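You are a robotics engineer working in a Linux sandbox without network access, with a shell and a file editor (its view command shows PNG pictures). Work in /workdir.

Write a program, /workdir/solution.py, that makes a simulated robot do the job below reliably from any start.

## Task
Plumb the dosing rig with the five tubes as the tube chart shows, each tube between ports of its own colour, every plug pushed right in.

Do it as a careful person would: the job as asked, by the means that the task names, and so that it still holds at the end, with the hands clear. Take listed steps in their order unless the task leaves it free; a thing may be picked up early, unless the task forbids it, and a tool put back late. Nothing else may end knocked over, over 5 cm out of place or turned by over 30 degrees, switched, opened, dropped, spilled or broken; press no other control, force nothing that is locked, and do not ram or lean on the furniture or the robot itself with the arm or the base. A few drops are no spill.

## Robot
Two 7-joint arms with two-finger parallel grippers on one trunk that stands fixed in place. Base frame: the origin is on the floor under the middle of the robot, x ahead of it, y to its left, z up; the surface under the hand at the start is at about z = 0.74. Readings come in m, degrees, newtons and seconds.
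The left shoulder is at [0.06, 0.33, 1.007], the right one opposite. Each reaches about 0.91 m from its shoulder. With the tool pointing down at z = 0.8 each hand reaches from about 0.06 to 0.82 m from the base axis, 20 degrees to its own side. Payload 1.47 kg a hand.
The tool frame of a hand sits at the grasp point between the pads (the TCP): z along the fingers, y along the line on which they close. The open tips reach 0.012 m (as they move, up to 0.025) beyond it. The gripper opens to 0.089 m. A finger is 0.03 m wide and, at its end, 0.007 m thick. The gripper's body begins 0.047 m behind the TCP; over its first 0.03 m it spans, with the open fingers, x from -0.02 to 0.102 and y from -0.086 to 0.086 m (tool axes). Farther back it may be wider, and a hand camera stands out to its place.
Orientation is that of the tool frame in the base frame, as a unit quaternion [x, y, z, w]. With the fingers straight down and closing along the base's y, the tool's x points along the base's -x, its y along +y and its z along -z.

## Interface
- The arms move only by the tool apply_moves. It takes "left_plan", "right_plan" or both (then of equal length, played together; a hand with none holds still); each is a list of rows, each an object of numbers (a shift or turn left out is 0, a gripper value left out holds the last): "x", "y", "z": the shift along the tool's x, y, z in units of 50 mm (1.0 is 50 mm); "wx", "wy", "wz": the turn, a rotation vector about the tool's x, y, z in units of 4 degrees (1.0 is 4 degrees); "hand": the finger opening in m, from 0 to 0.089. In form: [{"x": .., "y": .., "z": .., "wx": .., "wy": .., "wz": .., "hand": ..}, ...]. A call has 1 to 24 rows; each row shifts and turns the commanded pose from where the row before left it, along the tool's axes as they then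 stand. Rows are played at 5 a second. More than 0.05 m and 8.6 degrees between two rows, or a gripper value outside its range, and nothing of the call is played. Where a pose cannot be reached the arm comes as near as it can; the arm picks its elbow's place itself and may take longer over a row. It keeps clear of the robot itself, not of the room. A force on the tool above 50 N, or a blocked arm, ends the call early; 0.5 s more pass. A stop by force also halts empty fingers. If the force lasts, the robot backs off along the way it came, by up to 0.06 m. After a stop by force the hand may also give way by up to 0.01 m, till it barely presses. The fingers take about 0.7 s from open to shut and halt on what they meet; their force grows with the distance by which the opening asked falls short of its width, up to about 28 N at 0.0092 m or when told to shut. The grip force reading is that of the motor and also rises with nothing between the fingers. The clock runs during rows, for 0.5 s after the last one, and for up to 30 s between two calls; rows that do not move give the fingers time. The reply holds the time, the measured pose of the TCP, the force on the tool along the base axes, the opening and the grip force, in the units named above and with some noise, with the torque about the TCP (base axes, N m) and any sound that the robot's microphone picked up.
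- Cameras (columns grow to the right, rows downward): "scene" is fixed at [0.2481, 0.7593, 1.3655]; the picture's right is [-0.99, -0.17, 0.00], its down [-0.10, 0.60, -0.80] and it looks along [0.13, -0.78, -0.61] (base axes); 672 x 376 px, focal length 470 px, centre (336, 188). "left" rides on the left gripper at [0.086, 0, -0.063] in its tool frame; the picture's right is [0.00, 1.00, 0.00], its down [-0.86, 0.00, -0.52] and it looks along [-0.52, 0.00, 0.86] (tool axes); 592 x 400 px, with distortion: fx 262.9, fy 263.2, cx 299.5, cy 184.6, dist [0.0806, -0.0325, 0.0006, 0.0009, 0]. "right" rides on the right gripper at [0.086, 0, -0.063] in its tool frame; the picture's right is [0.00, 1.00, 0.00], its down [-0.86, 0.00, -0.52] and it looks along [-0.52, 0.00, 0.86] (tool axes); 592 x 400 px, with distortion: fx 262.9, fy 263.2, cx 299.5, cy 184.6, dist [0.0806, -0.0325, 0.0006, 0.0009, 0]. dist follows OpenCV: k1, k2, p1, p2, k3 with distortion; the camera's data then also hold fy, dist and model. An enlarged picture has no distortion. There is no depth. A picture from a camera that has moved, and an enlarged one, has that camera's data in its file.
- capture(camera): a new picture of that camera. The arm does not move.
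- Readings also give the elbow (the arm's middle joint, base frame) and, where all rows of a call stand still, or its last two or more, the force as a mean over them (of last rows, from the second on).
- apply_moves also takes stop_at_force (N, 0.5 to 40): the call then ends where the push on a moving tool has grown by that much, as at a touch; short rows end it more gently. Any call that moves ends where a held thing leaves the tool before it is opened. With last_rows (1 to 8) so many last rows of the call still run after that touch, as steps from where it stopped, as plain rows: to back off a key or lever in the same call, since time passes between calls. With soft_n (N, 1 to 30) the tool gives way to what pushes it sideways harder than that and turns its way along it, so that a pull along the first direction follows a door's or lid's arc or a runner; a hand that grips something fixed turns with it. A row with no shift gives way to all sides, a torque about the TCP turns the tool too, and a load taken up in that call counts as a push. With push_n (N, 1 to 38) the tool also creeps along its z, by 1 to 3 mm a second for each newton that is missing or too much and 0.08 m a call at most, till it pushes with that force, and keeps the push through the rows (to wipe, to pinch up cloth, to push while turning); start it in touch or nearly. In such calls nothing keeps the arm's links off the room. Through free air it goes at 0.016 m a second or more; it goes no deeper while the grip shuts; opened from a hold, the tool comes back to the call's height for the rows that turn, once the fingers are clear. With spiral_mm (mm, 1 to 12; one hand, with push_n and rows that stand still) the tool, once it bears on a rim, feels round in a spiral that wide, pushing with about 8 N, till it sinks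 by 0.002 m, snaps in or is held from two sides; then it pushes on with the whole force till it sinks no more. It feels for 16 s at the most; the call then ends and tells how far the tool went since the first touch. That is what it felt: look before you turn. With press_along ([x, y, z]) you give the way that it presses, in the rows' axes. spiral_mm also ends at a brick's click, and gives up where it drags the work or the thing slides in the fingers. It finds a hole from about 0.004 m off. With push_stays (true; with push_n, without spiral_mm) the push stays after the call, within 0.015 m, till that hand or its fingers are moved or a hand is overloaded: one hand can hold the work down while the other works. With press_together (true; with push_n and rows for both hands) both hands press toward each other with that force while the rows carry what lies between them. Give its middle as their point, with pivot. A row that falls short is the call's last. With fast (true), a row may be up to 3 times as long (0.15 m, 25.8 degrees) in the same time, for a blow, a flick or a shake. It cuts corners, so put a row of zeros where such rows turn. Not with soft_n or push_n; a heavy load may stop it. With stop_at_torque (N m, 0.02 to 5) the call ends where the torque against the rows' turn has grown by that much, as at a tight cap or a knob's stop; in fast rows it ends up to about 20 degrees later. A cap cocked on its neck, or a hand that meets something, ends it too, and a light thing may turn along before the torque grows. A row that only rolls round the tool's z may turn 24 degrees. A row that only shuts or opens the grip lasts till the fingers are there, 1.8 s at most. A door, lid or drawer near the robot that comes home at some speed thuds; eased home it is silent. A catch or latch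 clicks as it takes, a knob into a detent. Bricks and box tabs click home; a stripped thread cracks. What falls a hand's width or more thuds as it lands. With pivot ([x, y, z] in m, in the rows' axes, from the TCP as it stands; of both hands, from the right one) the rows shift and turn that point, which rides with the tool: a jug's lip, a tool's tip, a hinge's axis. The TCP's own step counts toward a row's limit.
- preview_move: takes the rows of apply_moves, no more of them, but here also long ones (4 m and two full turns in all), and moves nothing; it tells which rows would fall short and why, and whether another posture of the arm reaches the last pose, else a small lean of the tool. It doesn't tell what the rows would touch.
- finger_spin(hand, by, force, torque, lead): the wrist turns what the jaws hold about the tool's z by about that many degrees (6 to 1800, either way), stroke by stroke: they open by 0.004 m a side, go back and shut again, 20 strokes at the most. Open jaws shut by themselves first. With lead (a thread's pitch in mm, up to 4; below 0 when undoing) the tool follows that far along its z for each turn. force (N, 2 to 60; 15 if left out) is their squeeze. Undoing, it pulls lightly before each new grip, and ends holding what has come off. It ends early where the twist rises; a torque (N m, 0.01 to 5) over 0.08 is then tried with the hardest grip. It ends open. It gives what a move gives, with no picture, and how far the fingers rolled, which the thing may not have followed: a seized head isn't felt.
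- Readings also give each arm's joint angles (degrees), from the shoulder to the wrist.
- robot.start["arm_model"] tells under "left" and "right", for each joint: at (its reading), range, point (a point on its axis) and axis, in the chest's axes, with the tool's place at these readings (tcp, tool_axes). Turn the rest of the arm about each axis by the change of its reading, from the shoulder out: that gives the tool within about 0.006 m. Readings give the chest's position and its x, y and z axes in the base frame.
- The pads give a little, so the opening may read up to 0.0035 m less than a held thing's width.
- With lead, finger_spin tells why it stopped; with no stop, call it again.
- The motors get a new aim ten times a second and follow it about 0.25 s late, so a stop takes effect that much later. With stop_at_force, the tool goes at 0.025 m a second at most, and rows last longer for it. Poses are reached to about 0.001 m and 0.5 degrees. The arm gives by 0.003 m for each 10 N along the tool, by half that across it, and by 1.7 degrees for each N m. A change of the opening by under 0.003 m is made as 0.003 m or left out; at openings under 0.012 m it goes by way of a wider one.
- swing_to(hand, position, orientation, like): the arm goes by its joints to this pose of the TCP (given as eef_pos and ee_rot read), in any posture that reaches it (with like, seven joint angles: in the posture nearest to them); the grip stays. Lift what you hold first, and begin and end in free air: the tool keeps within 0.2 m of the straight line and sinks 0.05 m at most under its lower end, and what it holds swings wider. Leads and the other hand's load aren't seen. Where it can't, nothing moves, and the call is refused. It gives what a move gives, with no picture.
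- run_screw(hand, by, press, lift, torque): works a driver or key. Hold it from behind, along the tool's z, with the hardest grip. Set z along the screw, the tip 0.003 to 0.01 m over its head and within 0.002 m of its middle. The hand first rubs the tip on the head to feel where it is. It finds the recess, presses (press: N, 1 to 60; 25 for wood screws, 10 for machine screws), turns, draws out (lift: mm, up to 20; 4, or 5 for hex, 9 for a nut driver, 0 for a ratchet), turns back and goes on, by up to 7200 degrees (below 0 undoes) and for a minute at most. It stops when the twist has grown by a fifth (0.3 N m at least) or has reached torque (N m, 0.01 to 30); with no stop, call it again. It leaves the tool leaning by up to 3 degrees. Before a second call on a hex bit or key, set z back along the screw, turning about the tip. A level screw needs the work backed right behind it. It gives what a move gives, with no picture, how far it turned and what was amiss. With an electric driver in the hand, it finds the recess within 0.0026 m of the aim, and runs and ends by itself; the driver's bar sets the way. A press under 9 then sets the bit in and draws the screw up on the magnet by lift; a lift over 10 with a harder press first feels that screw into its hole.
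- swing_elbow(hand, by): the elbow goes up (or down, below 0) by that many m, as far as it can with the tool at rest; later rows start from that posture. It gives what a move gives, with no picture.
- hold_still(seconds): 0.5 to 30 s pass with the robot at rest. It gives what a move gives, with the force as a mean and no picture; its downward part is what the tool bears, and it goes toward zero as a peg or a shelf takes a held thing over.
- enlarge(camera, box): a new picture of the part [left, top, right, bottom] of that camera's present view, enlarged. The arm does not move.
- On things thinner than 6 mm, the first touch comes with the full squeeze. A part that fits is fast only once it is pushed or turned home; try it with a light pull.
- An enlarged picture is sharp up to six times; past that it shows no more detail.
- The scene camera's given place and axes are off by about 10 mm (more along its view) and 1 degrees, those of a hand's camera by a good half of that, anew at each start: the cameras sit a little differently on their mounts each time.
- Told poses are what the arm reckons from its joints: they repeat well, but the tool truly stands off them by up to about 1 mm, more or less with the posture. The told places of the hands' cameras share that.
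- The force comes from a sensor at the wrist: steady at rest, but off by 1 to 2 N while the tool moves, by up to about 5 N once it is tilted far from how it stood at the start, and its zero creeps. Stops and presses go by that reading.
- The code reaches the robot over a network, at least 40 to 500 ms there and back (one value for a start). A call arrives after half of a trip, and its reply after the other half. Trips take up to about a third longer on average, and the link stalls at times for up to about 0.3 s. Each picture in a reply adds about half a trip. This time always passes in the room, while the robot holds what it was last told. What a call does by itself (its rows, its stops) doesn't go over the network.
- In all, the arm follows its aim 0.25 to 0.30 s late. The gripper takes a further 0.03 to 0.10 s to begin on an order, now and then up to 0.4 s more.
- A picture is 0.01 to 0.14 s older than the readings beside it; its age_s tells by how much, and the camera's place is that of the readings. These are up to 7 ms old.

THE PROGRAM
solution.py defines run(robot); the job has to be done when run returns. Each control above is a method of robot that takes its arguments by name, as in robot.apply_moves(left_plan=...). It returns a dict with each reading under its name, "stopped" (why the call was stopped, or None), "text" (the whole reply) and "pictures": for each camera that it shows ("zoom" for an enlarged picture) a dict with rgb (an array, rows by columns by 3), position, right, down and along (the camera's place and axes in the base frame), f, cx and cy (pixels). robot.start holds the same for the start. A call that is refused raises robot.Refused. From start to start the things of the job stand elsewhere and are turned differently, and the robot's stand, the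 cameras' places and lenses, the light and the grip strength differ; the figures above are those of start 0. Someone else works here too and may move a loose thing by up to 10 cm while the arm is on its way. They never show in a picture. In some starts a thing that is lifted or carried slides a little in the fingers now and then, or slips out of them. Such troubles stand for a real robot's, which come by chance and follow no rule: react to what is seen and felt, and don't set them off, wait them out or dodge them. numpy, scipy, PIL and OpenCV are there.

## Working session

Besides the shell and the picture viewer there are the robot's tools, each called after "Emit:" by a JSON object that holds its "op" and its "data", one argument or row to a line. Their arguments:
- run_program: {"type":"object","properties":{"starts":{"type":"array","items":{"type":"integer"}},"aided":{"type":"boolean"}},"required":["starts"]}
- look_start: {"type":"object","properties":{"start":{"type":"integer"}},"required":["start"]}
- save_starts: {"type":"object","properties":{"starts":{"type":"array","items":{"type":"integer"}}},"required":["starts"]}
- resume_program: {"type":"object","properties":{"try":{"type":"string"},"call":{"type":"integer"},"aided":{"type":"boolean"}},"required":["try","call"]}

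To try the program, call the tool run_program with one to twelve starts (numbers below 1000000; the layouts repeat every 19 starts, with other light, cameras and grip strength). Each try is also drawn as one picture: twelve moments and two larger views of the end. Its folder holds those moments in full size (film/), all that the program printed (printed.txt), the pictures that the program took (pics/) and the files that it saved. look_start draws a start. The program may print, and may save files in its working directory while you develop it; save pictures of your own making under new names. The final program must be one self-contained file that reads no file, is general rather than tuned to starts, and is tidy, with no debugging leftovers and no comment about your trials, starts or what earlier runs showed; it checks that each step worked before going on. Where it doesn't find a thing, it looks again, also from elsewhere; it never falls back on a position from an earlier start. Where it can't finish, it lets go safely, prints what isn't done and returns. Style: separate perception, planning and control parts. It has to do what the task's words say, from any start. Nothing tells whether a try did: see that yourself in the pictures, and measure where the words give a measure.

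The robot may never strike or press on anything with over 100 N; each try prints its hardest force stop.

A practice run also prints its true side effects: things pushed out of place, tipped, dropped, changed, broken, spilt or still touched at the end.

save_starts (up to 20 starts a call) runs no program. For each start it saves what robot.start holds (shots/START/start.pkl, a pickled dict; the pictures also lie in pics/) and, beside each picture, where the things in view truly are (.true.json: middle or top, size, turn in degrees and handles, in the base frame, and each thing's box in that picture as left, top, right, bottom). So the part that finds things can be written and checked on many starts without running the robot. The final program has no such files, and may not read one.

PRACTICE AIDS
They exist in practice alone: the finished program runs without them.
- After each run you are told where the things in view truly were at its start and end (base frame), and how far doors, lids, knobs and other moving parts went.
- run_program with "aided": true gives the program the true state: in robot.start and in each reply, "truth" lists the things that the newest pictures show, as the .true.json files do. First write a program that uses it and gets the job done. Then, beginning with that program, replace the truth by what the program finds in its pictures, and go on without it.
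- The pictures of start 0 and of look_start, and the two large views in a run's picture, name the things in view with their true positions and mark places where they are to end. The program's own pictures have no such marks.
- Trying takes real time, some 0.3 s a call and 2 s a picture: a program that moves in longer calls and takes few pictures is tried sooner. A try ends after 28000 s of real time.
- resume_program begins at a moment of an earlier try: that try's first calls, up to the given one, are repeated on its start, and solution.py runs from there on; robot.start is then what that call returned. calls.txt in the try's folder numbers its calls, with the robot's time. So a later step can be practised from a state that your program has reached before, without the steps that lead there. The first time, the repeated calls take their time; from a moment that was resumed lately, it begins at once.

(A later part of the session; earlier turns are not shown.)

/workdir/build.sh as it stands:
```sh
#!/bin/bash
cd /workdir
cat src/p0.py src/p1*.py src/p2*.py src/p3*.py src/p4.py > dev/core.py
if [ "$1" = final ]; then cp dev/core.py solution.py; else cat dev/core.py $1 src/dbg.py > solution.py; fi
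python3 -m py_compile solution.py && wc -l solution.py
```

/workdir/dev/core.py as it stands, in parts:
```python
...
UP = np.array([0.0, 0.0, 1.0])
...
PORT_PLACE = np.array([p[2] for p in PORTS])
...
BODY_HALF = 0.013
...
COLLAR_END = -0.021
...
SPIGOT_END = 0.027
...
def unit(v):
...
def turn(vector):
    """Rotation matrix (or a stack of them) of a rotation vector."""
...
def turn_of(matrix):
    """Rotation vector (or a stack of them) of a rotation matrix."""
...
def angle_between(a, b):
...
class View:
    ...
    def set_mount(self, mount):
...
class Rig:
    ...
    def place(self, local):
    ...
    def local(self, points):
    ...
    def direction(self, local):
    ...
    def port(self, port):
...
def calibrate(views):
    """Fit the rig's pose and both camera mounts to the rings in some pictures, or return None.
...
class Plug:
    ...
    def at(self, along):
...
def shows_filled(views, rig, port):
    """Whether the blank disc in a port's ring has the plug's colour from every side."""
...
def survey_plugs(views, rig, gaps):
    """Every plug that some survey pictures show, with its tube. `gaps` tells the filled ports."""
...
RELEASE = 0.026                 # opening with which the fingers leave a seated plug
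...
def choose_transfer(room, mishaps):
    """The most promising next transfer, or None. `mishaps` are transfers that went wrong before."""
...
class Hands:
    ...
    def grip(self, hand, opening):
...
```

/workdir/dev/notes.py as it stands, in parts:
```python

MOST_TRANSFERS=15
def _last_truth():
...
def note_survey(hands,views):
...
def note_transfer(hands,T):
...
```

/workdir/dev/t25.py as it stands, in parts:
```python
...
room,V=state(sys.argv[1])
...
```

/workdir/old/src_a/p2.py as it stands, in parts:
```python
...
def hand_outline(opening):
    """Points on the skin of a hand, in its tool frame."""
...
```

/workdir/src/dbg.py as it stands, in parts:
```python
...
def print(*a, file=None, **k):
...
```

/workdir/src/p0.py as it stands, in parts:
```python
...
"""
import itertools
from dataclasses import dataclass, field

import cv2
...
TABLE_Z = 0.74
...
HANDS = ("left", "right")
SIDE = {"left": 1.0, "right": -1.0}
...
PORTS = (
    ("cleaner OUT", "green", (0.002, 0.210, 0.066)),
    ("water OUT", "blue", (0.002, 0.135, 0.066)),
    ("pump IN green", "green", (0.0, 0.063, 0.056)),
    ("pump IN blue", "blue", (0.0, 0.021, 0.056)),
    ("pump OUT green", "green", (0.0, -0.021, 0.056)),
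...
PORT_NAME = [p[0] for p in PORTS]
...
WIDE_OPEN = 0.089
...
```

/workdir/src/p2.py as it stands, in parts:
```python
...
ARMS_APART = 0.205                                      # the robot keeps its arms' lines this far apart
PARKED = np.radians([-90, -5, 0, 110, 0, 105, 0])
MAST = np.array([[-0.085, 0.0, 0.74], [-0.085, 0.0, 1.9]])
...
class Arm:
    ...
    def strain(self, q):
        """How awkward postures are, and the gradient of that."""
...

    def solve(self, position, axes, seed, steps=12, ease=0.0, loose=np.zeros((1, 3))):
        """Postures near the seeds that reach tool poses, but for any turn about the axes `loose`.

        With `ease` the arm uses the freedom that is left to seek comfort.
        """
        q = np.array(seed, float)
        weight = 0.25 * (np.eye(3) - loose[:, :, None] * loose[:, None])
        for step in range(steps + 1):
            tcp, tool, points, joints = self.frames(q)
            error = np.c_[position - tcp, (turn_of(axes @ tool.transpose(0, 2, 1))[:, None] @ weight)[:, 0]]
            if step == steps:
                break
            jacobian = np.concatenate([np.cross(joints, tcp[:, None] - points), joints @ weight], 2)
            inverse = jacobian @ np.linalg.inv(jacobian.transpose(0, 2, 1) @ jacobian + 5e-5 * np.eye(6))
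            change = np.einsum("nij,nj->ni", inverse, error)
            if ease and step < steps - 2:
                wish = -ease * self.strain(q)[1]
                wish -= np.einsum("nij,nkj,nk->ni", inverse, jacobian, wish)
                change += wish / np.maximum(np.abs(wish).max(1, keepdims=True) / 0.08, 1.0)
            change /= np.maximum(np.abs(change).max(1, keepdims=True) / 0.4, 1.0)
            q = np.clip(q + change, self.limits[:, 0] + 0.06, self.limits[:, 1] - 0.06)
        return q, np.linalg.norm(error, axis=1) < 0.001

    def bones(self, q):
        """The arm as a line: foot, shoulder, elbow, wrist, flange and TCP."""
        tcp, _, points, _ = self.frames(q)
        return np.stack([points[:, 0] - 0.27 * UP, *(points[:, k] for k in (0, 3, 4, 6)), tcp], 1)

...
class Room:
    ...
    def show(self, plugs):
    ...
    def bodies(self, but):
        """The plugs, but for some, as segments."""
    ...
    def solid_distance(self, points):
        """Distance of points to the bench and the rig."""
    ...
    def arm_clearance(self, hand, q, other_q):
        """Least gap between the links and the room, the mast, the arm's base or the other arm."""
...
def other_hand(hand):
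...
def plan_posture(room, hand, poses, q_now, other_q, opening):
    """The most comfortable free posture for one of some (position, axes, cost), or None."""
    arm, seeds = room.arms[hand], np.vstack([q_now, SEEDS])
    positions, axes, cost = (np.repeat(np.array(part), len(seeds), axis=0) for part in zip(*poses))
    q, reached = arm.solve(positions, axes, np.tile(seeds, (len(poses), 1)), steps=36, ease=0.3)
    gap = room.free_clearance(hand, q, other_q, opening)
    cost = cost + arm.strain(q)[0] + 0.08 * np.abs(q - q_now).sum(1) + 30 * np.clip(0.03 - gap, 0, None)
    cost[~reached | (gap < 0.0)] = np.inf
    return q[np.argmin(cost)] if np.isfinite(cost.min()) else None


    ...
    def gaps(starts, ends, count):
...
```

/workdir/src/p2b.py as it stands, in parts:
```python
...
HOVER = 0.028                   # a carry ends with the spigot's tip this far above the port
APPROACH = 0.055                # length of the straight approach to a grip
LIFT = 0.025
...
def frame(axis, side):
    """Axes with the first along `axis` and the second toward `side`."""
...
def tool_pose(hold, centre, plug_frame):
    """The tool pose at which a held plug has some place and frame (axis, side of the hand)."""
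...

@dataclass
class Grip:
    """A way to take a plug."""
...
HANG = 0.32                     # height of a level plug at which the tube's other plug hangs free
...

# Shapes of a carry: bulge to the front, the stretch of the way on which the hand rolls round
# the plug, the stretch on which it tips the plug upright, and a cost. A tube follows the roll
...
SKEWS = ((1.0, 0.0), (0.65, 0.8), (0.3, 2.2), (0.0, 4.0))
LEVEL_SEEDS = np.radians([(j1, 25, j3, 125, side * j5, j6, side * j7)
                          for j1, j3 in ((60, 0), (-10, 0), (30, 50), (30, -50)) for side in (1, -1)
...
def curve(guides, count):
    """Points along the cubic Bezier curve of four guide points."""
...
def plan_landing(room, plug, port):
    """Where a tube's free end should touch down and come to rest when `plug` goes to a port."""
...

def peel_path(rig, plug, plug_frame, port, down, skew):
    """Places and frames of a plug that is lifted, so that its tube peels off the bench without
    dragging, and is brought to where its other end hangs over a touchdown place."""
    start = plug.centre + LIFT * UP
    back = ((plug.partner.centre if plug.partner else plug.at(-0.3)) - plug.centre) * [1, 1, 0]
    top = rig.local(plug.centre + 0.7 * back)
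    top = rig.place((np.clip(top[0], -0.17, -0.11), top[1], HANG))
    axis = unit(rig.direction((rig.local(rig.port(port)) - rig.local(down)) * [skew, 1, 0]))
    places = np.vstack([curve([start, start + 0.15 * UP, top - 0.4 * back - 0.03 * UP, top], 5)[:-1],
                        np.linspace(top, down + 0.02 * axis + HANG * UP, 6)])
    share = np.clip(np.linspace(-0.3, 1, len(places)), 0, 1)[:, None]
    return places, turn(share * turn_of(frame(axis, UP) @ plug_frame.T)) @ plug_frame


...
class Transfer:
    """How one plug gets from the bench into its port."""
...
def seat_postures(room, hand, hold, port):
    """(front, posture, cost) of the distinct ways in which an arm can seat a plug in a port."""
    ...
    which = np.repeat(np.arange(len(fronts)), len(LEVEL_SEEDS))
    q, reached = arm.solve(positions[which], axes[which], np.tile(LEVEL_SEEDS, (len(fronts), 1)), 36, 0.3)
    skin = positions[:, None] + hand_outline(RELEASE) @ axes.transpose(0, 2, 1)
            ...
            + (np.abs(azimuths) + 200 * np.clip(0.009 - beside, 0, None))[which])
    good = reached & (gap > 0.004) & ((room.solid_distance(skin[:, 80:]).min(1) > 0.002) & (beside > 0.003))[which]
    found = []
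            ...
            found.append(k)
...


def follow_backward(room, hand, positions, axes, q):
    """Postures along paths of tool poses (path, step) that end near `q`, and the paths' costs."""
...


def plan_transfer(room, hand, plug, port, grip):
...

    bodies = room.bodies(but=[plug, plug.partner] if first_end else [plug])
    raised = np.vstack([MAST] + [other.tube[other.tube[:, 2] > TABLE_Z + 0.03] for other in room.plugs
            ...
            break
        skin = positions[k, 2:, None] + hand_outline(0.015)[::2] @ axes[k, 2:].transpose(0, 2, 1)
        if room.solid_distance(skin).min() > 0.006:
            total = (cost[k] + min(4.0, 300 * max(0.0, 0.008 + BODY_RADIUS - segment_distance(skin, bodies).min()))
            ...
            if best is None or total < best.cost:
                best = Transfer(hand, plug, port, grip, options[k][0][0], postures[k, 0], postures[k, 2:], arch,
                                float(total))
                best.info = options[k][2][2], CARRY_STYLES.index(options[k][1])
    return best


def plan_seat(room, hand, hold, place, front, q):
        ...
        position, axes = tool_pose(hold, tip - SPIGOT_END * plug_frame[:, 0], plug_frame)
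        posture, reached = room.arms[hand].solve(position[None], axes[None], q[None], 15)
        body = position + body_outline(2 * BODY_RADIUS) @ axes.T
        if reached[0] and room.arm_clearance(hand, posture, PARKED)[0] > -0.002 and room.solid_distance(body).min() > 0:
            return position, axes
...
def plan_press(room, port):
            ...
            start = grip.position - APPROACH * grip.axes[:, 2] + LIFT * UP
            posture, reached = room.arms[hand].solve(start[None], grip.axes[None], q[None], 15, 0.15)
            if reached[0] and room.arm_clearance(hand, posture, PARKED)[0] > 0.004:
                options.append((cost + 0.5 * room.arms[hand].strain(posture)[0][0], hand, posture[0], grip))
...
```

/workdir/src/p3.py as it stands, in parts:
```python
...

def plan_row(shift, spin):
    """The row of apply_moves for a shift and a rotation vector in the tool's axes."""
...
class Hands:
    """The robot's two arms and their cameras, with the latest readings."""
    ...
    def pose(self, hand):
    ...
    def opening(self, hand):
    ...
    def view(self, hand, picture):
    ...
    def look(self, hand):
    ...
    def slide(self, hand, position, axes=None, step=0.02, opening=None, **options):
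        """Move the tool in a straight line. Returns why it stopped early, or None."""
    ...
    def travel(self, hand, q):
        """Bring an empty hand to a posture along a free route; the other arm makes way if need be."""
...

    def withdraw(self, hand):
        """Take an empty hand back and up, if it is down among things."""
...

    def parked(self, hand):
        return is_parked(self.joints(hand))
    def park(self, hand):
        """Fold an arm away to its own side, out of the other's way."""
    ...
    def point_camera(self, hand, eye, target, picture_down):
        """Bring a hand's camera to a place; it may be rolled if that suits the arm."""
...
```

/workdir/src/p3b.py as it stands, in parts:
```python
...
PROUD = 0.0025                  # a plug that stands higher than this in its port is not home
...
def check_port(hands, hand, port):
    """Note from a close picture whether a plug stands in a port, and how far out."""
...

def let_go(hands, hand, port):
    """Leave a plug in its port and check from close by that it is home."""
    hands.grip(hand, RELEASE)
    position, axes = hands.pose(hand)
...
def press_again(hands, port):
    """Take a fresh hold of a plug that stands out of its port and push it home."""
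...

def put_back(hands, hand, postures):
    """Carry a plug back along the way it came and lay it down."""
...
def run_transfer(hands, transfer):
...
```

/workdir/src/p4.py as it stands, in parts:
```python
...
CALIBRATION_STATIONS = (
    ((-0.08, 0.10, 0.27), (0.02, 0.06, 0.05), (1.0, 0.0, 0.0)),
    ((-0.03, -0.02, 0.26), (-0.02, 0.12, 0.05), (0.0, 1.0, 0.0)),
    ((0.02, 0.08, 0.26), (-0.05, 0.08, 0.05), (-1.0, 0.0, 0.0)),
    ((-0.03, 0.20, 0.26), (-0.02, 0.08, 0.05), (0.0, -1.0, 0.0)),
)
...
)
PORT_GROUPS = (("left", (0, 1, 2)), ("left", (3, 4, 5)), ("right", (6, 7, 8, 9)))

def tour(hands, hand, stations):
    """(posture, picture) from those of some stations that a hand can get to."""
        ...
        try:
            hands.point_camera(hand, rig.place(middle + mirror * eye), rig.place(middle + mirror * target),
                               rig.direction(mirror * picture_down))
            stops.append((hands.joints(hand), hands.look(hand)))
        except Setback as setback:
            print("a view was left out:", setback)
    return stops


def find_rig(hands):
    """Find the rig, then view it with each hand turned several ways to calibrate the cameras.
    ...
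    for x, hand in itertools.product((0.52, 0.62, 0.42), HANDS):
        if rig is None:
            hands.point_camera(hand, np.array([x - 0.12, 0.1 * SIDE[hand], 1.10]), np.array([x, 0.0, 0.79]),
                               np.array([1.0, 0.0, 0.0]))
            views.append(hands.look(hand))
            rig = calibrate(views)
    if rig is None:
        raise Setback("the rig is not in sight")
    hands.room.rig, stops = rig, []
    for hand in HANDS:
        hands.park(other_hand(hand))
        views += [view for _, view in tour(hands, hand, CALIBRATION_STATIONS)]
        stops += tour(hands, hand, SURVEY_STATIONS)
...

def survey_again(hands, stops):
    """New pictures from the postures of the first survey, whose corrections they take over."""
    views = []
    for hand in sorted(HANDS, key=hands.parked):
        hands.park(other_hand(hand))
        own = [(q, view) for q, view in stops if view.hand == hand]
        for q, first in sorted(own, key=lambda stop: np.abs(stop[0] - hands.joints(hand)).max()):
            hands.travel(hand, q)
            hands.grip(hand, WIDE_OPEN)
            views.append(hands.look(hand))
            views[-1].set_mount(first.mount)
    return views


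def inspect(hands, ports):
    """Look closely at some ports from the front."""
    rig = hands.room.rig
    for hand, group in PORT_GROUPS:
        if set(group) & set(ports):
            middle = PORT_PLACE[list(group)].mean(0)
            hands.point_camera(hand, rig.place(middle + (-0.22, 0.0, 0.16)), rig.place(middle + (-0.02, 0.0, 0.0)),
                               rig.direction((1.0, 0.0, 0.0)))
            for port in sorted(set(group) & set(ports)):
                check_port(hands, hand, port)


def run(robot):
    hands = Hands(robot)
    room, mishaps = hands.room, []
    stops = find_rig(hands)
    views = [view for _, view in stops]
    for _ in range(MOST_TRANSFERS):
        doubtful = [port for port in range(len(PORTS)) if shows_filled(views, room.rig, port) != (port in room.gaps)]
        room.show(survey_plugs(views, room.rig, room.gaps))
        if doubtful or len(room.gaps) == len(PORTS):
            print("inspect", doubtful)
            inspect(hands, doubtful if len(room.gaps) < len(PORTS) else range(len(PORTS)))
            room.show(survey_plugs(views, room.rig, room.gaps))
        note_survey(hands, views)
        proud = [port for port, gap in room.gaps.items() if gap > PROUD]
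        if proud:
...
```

```bash
cd /workdir && python3 - <<'E'
s=open('src/p2.py').read()
old=s[s.index('    def solve(self'):s.index('    def bones(self')]
new='''    def solve(self, position, axes, seed, steps=12, ease=0.0, loose=np.zeros((1, 3))):
        """Postures near the seeds for tool poses, and by how much they miss them.

        A turn about the axes `loose` is left free. With `ease` the arm uses its freedom to seek comfort.
        """
        q = np.array(seed, float)
        low, high = self.limits[:, 0] + 0.06, self.limits[:, 1] - 0.06
        weight = 0.25 * (np.eye(3) - loose[:, :, None] * loose[:, None])
        change = np.zeros_like(q)
        for step in range(steps + 1):
            tcp, tool, points, joints = self.frames(q)
            error = np.c_[position - tcp, (turn_of(axes @ tool.transpose(0, 2, 1))[:, None] @ weight)[:, 0]]
            if step == steps:
                break
            jacobian = np.concatenate([np.cross(joints, tcp[:, None] - points), joints @ weight], 2)
            jacobian *= ((q > low) & (q < high))[:, :, None]
            inverse = jacobian @ np.linalg.inv(jacobian.transpose(0, 2, 1) @ jacobian + 5e-5 * np.eye(6))
            change = np.einsum("nij,nj->ni", inverse, error)
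            if ease and step < steps - 2:
                wish = -ease * self.strain(q)[1]
                wish -= np.einsum("nij,nkj,nk->ni", inverse, jacobian, wish)
                change += wish / np.maximum(np.abs(wish).max(1, keepdims=True) / 0.08, 1.0)
            change /= np.maximum(np.abs(change).max(1, keepdims=True) / 0.4, 1.0)
            q = np.clip(q + change, low, high)
        return q, np.linalg.norm(error, axis=1)

'''.replace("        change = np.zeros_like(q)\n","")
s=s.replace(old,new)
s=s.replace('''    q, reached = arm.solve(positions, axes, np.tile(seeds''','''    q, miss = arm.solve(positions, axes, np.tile(seeds''')
s=s.replace("cost[~reached | (gap < 0.0)]","cost[(miss > REACHED) | (gap < 0.0)]")
s=s.replace('''PARKED = np''','''REACHED = 0.001                                         # a pose that is missed by less counts as reached
PARKED = np''')
open('src/p2.py','w').write(s)

s=open('src/p2b.py').read()
old=s[s.index('# Shapes of a carry'):s.index('LEVEL_SEEDS = np')]
new='''# Shapes of a carry: from how far in front and above it comes to the port, the stretch of the way on
# which the plug is tipped upright, and a cost.
CARRY_STYLES = ((0.08, 0.03, (0.5, 1.0), 0.0), (0.06, 0.03, (0.25, 0.95), 0.15), (0.02, 0.05, (0.2, 1.0), 0.4),
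                (0.0, 0.06, (0.5, 1.0), 0.6))
# How far a hanging tube is turned from the line of the ports toward its touchdown place, and a
# cost: the less it is turned, the easier for the arm, but the closer its other end comes to the rig.
SKEWS = ((1.0, 0.0), (0.6, 1.0), (0.2, 3.0))
'''
s=s.replace(old,new)
old=s[s.index('def peel_path'):s.index('@dataclass\nclass Transfer')]
new='''def heading(direction):
    """The angle of a direction from straight ahead, from 0 to a full turn."""
    return np.arctan2(direction[1], direction[0]) % (2 * np.pi)


def peel_paths(rig, plug, plug_frame, port, down):
    """(places, frames, cost) of ways to lift a plug so that its tube peels off the bench without
    dragging, and to bring it to where its other end hangs over a touchdown place."""
    start = plug.centre + LIFT * UP
    back = ((plug.partner.centre if plug.partner else plug.at(-0.3)) - plug.centre) * [1, 1, 0]
    top = rig.local(plug.centre + 0.7 * back)
    top = rig.place((np.clip(top[0], -0.17, -0.11), top[1], HANG))
    rise = curve([start, start + 0.15 * UP, top - 0.4 * back - 0.03 * UP, top], 5)[:-1]
    share = np.clip(np.linspace(-0.3, 1, 10), 0, 1)[:, None]
    levelling = turn_of(frame(unit(plug.axis * [1, 1, 0]), UP) @ plug_frame.T)
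    paths = []
    for skew, cost in SKEWS:
        axis = unit(rig.direction((PORT_PLACE[port] - rig.local(down)) * [skew, 1, 0]))
        places = np.vstack([rise, np.linspace(top, down + 0.02 * axis + HANG * UP, 6)])
        yaw = heading(axis) - heading(plug.axis)
        for way in [yaw] + [yaw - 2 * np.pi * np.sign(yaw)] * int(abs(yaw) > np.pi):
            paths.append((places, turn(share * way * UP) @ turn(share * levelling) @ plug_frame, cost + 0.3 * abs(way)))
    return paths


def carry_path(rig, start, plug_frame, port, style, count=11):
    """Places and frames of a plug from some place to upright over a port, leaving its roll aside."""
    bulge, height, tips, _ = style
    end = rig.port(port) + (SPIGOT_END + HOVER) * UP
    leave = rig.local(start)
    if leave[2] > HANG - 0.05:
        leave += (0.0, 0.5 * (PORT_PLACE[port, 1] - leave[1]), -0.06)
    else:
        leave = (min(leave[0], -0.10), leave[1], leave[2] + 0.06)
    places = curve([start, rig.place(leave), end + rig.direction((-bulge, 0.0, height)), end], count)
    tip = np.interp(np.linspace(0, 1, count), tips, (0, 1))[:, None]
    axis = plug_frame[:, 0]
    return places, turn(tip * unit(np.cross(axis, -UP)) * angle_between(axis, -UP)) @ plug_frame


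'''
s=s.replace(old,new)
s=s.replace('''    q, reached = arm.solve(positions[which]''','''    q, miss = arm.solve(positions[which]''')
s=s.replace('''    good = reached & (gap > 0.004) & ((room.solid_distance(skin[:, 80:]).min(1) > 0.002) & (beside > 0.003))[which]''',
'''    fits = (room.solid_distance(skin[:, 80:]).min(1) > 0.002) & (beside > 0.003)
    good = (miss < REACHED) & (gap > 0.004) & fits[which]''')
old=s[s.index('def follow_backward'):s.index('    bodies = room.bodies(but=[plug, plug.partner] if first_end')]
new='''def follow_backward(room, hand, hold, places, frames, q, rolling):
    """Postures along paths (path, step) of a held plug that end near `q`, and the paths' costs.

    The hand's roll round the plug agrees with the frames up to the first of the steps `rolling`,
    changes evenly over these steps, and is the arm's own choice after them. It is kept still once
    the plug is nearly upright, for there the tube would swing round with it.
    """
    arm, in_hand = room.arms[hand], frame(hold.axis, -UP)
    postures, cost = np.zeros(places.shape[:2] + (7,)), np.zeros(len(q))
    alive = np.arange(len(q))
    for step in reversed(range(places.shape[1])):
        if not len(alive):
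            break
        wished, now = frames[alive, step], arm.frames(q)[1] @ in_hand
        axis = wished[:, :, 0]
        offset = wished.transpose(0, 2, 1) @ turn(np.cross(now[:, :, 0], axis)) @ now
        kept = 1.0 if step >= rolling[-1] else max(step - rolling[0], 0) / max(step + 1 - rolling[0], 1)
        roll = kept * np.arctan2(offset[:, 2, 1], offset[:, 1, 1])
        position, axes = tool_pose(hold, places[alive, step], turn(roll[:, None] * axis) @ wished)
        found, miss = arm.solve(position, axes, q, 7, 0.15, axis * (axis[:, 2:] > -0.9) * (step >= rolling[-1]))
        gap = room.arm_clearance(hand, found, PARKED)
        leeway = REACHED + 0.008 * min(max(step - 2, 0), places.shape[1] - 1 - step, 4)
        good = (miss < leeway) & (gap > 0.004) & (np.abs(found - q).max(1) < 0.8)
        postures[alive, step] = found
        cost[alive] += ((0.4 if step == 1 else 0.05) * (arm.strain(found)[0] + 100 * np.clip(0.025 - gap, 0, None))
                        + 15 * miss + 0.15 * np.sum((found - q) ** 2, 1))
        cost[alive[~good]] = np.inf
        alive, q = alive[good], found[good]
    return postures, cost


def plan_transfer(room, hand, plug, port, grip):
    """The best way for a hand to bring a gripped plug to a port, or None.

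    Postures at the port are followed backward to the grip, so the arm needs no flip on the way.
    """
    rig = room.rig
    seats = seat_postures(room, hand, grip.hold, port)
    if not seats:
        return None
    tail = rig.port(port) + (BODY_HALF - COLLAR_END) * UP
    first_end = plug.partner is None or plug.partner.port is None
    if first_end:
        _, down, rest = plan_landing(room, plug, port)
        leads, rolling = peel_paths(rig, plug, grip.plug_frame, port, down), range(4, 12)
        arch = curve([tail, tail + 0.1 * UP, 0.7 * rest + 0.3 * tail + 0.06 * UP, rest], 40)
    else:
        leads, rolling = [((plug.centre + LIFT * UP)[None], grip.plug_frame[None], 0.0)], range(2, 11)
        arch = curve([tail, tail + 0.14 * UP, plug.partner.at(-0.16), plug.partner.at(COLLAR_END)], 40)
    paths = []
    for (lead_places, lead_frames, lead_cost), style in itertools.product(leads, CARRY_STYLES):
        places, frames = carry_path(rig, lead_places[-1], lead_frames[-1], port, style)
        paths.append(([plug.centre - APPROACH * grip.axes[:, 2], plug.centre, *lead_places[:-1], *places],
                      [grip.plug_frame, grip.plug_frame, *lead_frames[:-1], *frames], lead_cost + style[3]))
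    places, frames, path_cost = (np.repeat(part, len(seats), axis=0) for part in zip(*paths))
    fronts, q, seat_cost = (np.array(part * len(paths)) for part in zip(*seats))
    postures, cost = follow_backward(room, hand, grip.hold, places, frames, q, rolling)
    cost += path_cost + seat_cost + grip.cost

'''
s=s.replace(old,new)
s=s.replace('''        skin = positions[k, 2:, None] + hand_outline(0.015)[::2] @ axes[k, 2:].transpose(0, 2, 1)
''','''        tcp, tool = room.arms[hand].frames(postures[k, 2:])[:2]
        skin = tcp[:, None] + hand_outline(0.015)[::2] @ tool.transpose(0, 2, 1)
''')
s=s.replace('''                best = Transfer(hand, plug, port, grip, options[k][0][0], postures[k, 0], postures[k, 2:], arch,
                                float(total))
                best.info = options[k][2][2], CARRY_STYLES.index(options[k][1])''','''                best = Transfer(hand, plug, port, grip, fronts[k], postures[k, 0], postures[k, 2:], arch, float(total))
                best.info = divmod(int(k) // len(seats), len(CARRY_STYLES))''')
s=s.replace('''        posture, reached = room.arms[hand].solve(position[None], axes[None], q[None], 15)''','''        posture, miss = room.arms[hand].solve(position[None], axes[None], q[None], 15)''')
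s=s.replace('''        if reached[0] and room.arm_clearance(hand, posture, PARKED)[0] > -0.002 and room.solid_distance(body).min() > 0:''','''        if (miss[0] < REACHED and room.arm_clearance(hand, posture, PARKED)[0] > -0.002
                and room.solid_distance(body).min() > 0):''')
s=s.replace('''            posture, reached = room.arms[hand].solve(start[None]''','''            posture, miss = room.arms[hand].solve(start[None]''')
s=s.replace("if reached[0] and room.arm_clearance(hand, posture, PARKED)[0] > 0.004","if miss[0] < REACHED and room.arm_clearance(hand, posture, PARKED)[0] > 0.004")
open('src/p2b.py','w').write(s)
E
grep -n "reached" src/*.py; ./build.sh dev/notes.py && cd dev && time python3 st.py 023_start0 023_start1 023_start3 023_start7 023_start10
```

```text
src/p2.py:7:REACHED = 0.001                                         # a pose that is missed by less counts as reached
1860 solution.py
023_start0 [0.4775 0.0954 0.74   0.0019]
   yell [-0.078 -0.078  0.008] [ 0.04 -1.    0.03] m0.65 -> None 0.56
   yell [-0.096  0.229  0.01 ] [-0.06  0.98  0.21] m0.61 -> None 0.56
  move 2.0 y [-0.08 -0.08  0.01] 8 grips 1 [(11, None), (13, None)]
  move 0.4 y [-0.08 -0.08  0.01] 9 grips 1 [(12, None), (24, (6.3, (0, 2)))]
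  move 0.6 y [-0.1   0.23  0.01] 8 grips 1 [(11, None), (13, None)]
  move 2.1 y [-0.1   0.23  0.01] 9 grips 1 [(12, (9.6, (5, 0))), (24, (7.2, (0, 1)))]
023_start1 [ 0.5278 -0.0553  0.74   -0.002 ]
   gree [-0.247 -0.125  0.01 ] [-0.1  -0.98  0.15] m0.58 -> None 0.19
   gree [-0.214  0.182  0.008] [0.12 0.99 0.08] m0.57 -> None 0.19
   blue [-0.2    0.056  0.008] [-0.1   0.99  0.01] m0.56 -> None 0.28
   blue [-0.179 -0.252  0.008] [ 0.07 -0.99  0.09] m0.52 -> None 0.28
  move 2.1 g [-0.25 -0.13  0.01] 0 grips 1 [(23, (5.7, (3, 0))), (16, (3.5, (0, 2)))]
  move 0.5 g [-0.25 -0.13  0.01] 2 grips 1 [(9, (3.3, (0, 2))), (11, (1.8, (0, 0)))]
  move 0.3 g [-0.21  0.18  0.01] 0 grips 1 [(23, (2.7, (0, 1))), (16, (2.3, (0, 2)))]
  move 2.0 g [-0.21  0.18  0.01] 2 grips 1 [(9, (4.5, (0, 2))), (11, (6.3, (5, 0)))]
  move 0.5 b [-0.2   0.06  0.01] 5 grips 1 [(13, None), (18, (9.7, (2, 0)))]
  move 2.1 b [-0.2   0.06  0.01] 7 grips 1 [(8, (13.1, (2, 2))), (12, (6.2, (0, 2)))]
  move 2.0 b [-0.18 -0.25  0.01] 5 grips 1 [(13, None), (18, (3.9, (1, 0)))]
  move 0.4 b [-0.18 -0.25  0.01] 7 grips 1 [(8, (4.1, (1, 2))), (12, (5.1, (0, 2)))]
023_start3 [0.6282 0.046  0.74   0.001 ]
   yell [-0.079 -0.044  0.008] [-0.01 -1.    0.03] m0.59 -> None 0.47
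   yell [-0.076  0.265  0.008] [0.02 1.   0.07] m0.59 -> None 0.47
  move 2.0 y [-0.08 -0.04  0.01] 8 grips 1 [(12, (6.1, (0, 0))), (13, None)]
  move 0.5 y [-0.08 -0.04  0.01] 9 grips 1 [(15, (3.4, (1, 1))), (24, (4.9, (1, 1)))]
  move 0.5 y [-0.08  0.26  0.01] 8 grips 1 [(12, (3.7, (0, 0))), (13, None)]
  move 2.0 y [-0.08  0.26  0.01] 9 grips 1 [(15, (5.3, (2, 1))), (24, None)]
023_start7 [ 0.5788 -0.0045  0.74   -0.0018]
   yell [-0.084 -0.016  0.008] [-0.12 -0.99  0.03] m0.64 -> None 0.48
   yell [-0.049  0.291  0.008] [0.1  0.99 0.01] m0.45 -> None 0.48
  move 2.1 y [-0.08 -0.02  0.01] 8 grips 1 [(11, None), (13, None)]
  move 0.6 y [-0.08 -0.02  0.01] 9 grips 1 [(11, (4.7, (2, 0))), (24, (4.1, (1, 1)))]
  move 0.4 y [-0.05  0.29  0.01] 8 grips 1 [(11, (3.1, (0, 2))), (13, None)]
  move 2.0 y [-0.05  0.29  0.01] 9 grips 1 [(11, (6.0, (4, 0))), (24, None)]
023_start10 [0.5773 0.0947 0.74   0.0012]
   yell [-0.061  0.245  0.008] [0.24 0.97 0.05] m0.64 -> None 0.54
   yell [-0.082 -0.059  0.008] [ 0.13 -0.99  0.05] m0.62 -> None 0.54
  move 0.3 y [-0.06  0.24  0.01] 8 grips 0 
  move 1.9 y [-0.06  0.24  0.01] 9 grips 0 
  move 1.9 y [-0.08 -0.06  0.01] 8 grips 1 [(12, (3.6, (0, 0))), (14, None)]
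  move 0.4 y [-0.08 -0.06  0.01] 9 grips 1 [(16, (1.7, (0, 1))), (24, (3.4, (0, 1)))]
real	0m36.922s
user	0m36.702s
sys	0m0.348s
```

```bash
cd /workdir && python3 - <<'E'
s=open('src/p4.py').read()
s=s.replace('''PORT_GROUPS = (''','''SEARCH_STATIONS = (
    ((-0.20, 0.05, 0.25), (-0.10, 0.08, 0.0), (1.0, 0.0, 0.0)),
    ((-0.13, 0.30, 0.33), (-0.10, 0.28, 0.0), (1.0, 0.0, 0.0)),
    ((-0.02, 0.22, 0.30), (-0.05, 0.18, 0.0), (-1.0, 0.0, 0.0)),
)
MOST_STEPS = 24
PORT_GROUPS = (''')
old=s[s.index('def survey_again'):]
new='''def survey_again(hands, stops):
    """New pictures from the postures of the first survey, whose corrections they take over."""
    views = []
    for hand in sorted(HANDS, key=hands.parked):
        own = [(q, view) for q, view in stops if view.hand == hand]
        for q, first in sorted(own, key=lambda stop: np.abs(stop[0] - hands.joints(hand)).max()):
            with tolerating("a view was left out"):
                hands.park(other_hand(hand))
                hands.travel(hand, q)
                hands.grip(hand, WIDE_OPEN)
                views.append(hands.look(hand))
                views[-1].set_mount(first.mount)
    return views


def inspect(hands, ports):
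    """Look closely at some ports from the front."""
    rig = hands.room.rig
    for hand, group in PORT_GROUPS:
        if set(group) & set(ports):
            middle = PORT_PLACE[list(group)].mean(0)
            with tolerating("a view was left out"):
                hands.point_camera(hand, rig.place(middle + (-0.22, 0.0, 0.16)),
                                   rig.place(middle + (-0.02, 0.0, 0.0)), rig.direction((1.0, 0.0, 0.0)))
                for port in sorted(set(group) & set(ports)):
                    check_port(hands, hand, port)


def take_stock(hands, views):
    """Bring the room up to date from survey pictures, and look further where they leave doubt."""
    room, ports = hands.room, range(len(PORTS))
    room.show(survey_plugs(views, room.rig, room.gaps))
    noted = set(room.gaps)
    doubtful = [port for port in ports if shows_filled(views, room.rig, port) != (port in noted)]
    inspect(hands, ports if len(noted) == len(PORTS) else doubtful)
    if noted != set(room.gaps):
        room.show(survey_plugs(views, room.rig, room.gaps))
    if len(room.plugs) < len(PORTS) or any(plug.partner is None for plug in room.plugs):
        for hand in sorted(HANDS, key=hands.parked):
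            views = views + [view for _, view in tour(hands, hand, SEARCH_STATIONS)]
        room.show(survey_plugs(views, room.rig, room.gaps))
    note_survey(hands, views)


def left_to_do(room):
    """What keeps the rig from being plumbed, in words."""
    return [f"{PORT_NAME[port]} has no plug" if port not in room.gaps else f"the plug in {PORT_NAME[port]} stands out"
            for port in range(len(PORTS)) if room.gaps.get(port, np.inf) > PROUD]


def plumb(hands):
    """Survey and take the next step, until all plugs are home or no step is left."""
    room, mishaps, pressed = hands.room, [], []
    stops = find_rig(hands)
    take_stock(hands, [view for _, view in stops])
    for _ in range(MOST_STEPS):
        proud = [port for port, gap in room.gaps.items() if gap > PROUD and pressed.count(port) < 3]
        transfer = None if proud else choose_transfer(room, mishaps)
        if not proud and transfer is None:
            return
        try:
            if proud:
                pressed.append(proud[0])
                print("press", proud)
                press_again(hands, proud[0])
            else:
                note_transfer(hands, transfer)
                run_transfer(hands, transfer)
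        except Setback as setback:
            print("setback:", setback)
            mishaps += [transfer] if transfer else []
        clear_hands(hands)
        take_stock(hands, survey_again(hands, stops))


def run(robot):
    hands = Hands(robot)
    with tolerating("the job was given up"):
        plumb(hands)
    clear_hands(hands)
    for hand in HANDS:
        with tolerating("an arm was left where it is"):
            hands.park(hand)
    undone = left_to_do(hands.room)
    print("not done: " + "; ".join(undone) if undone else "all ten plugs are home")
'''
s=s.replace(old,new)
s=s.replace('''        try:
            hands.point_camera(hand, rig.place(middle + mirror * eye), rig.place(middle + mirror * target),
                               rig.direction(mirror * picture_down))
            stops.append((hands.joints(hand), hands.look(hand)))
        except Setback as setback:
            print("a view was left out:", setback)
''','''        with tolerating("a view was left out"):
            hands.point_camera(hand, rig.place(middle + mirror * eye), rig.place(middle + mirror * target),
                               rig.direction(mirror * picture_down))
            stops.append((hands.joints(hand), hands.look(hand)))
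''')
s=s.replace('''        if rig is None:
            hands.point_camera(hand, np.array([x - 0.12, 0.1 * SIDE[hand], 1.10]), np.array([x, 0.0, 0.79]),
                               np.array([1.0, 0.0, 0.0]))
            views.append(hands.look(hand))
            rig = calibrate(views)
''','''        if rig is None:
            with tolerating("a view was left out"):
                hands.point_camera(hand, np.array([x - 0.12, 0.1 * SIDE[hand], 1.10]), np.array([x, 0.0, 0.79]),
                                   np.array([1.0, 0.0, 0.0]))
                views.append(hands.look(hand))
                rig = calibrate(views)
''')
s=s.replace('''        hands.park(other_hand(hand))
        views += [view for _, view in tour(hands, hand, CALIBRATION_STATIONS)]''','''        with tolerating("an arm was left where it is"):
            hands.park(other_hand(hand))
        views += [view for _, view in tour(hands, hand, CALIBRATION_STATIONS)]''')
open('src/p4.py','w').write(s)

s=open('src/p3.py').read()
s=s.replace('''def plan_row(''','''@contextmanager
def tolerating(consequence):
    """Report a setback in a step that the job can do without, and go on."""
    try:
        yield
    except Setback as setback:
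        print(f"{consequence}: {setback}")


def plan_row(''')
old=s[s.index('    def withdraw('):s.index('    def parked(')]
s=s.replace(old,'')
open('src/p3.py','w').write(s)

s=open('src/p3b.py').read()
s=s.replace('''        let_go(hands, hand, port)
        hands.withdraw(hand)
''','''        let_go(hands, hand, port)
''')
s=s.replace('''def put_back(''','''def clear_hands(hands):
    """Open the hands, and take any that is down among things back and up."""
    for hand in HANDS:
        with tolerating("a hand was left where it is"):
            if hands.opening(hand) < 0.02:
                hands.grip(hand, RELEASE)
            position, axes = hands.pose(hand)
            if position[2] < TABLE_Z + 0.16:
                hands.slide(hand, position - 0.02 * axes[:, 2] + 0.07 * UP, stop_at_force=12)


def put_back(''')
open('src/p3b.py','w').write(s)
s=open('src/p0.py').read()
s=s.replace("import itertools\nfrom dataclasses import dataclass, field","import itertools\nfrom contextlib import contextmanager\nfrom dataclasses import dataclass")
open('src/p0.py','w').write(s)
s=open('dev/notes.py').read()
s=s.replace("MOST_TRANSFERS=15","MOST_STEPS=16")
open('dev/notes.py','w').write(s)
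E
./build.sh dev/notes.py
```

```text
1903 solution.py
```

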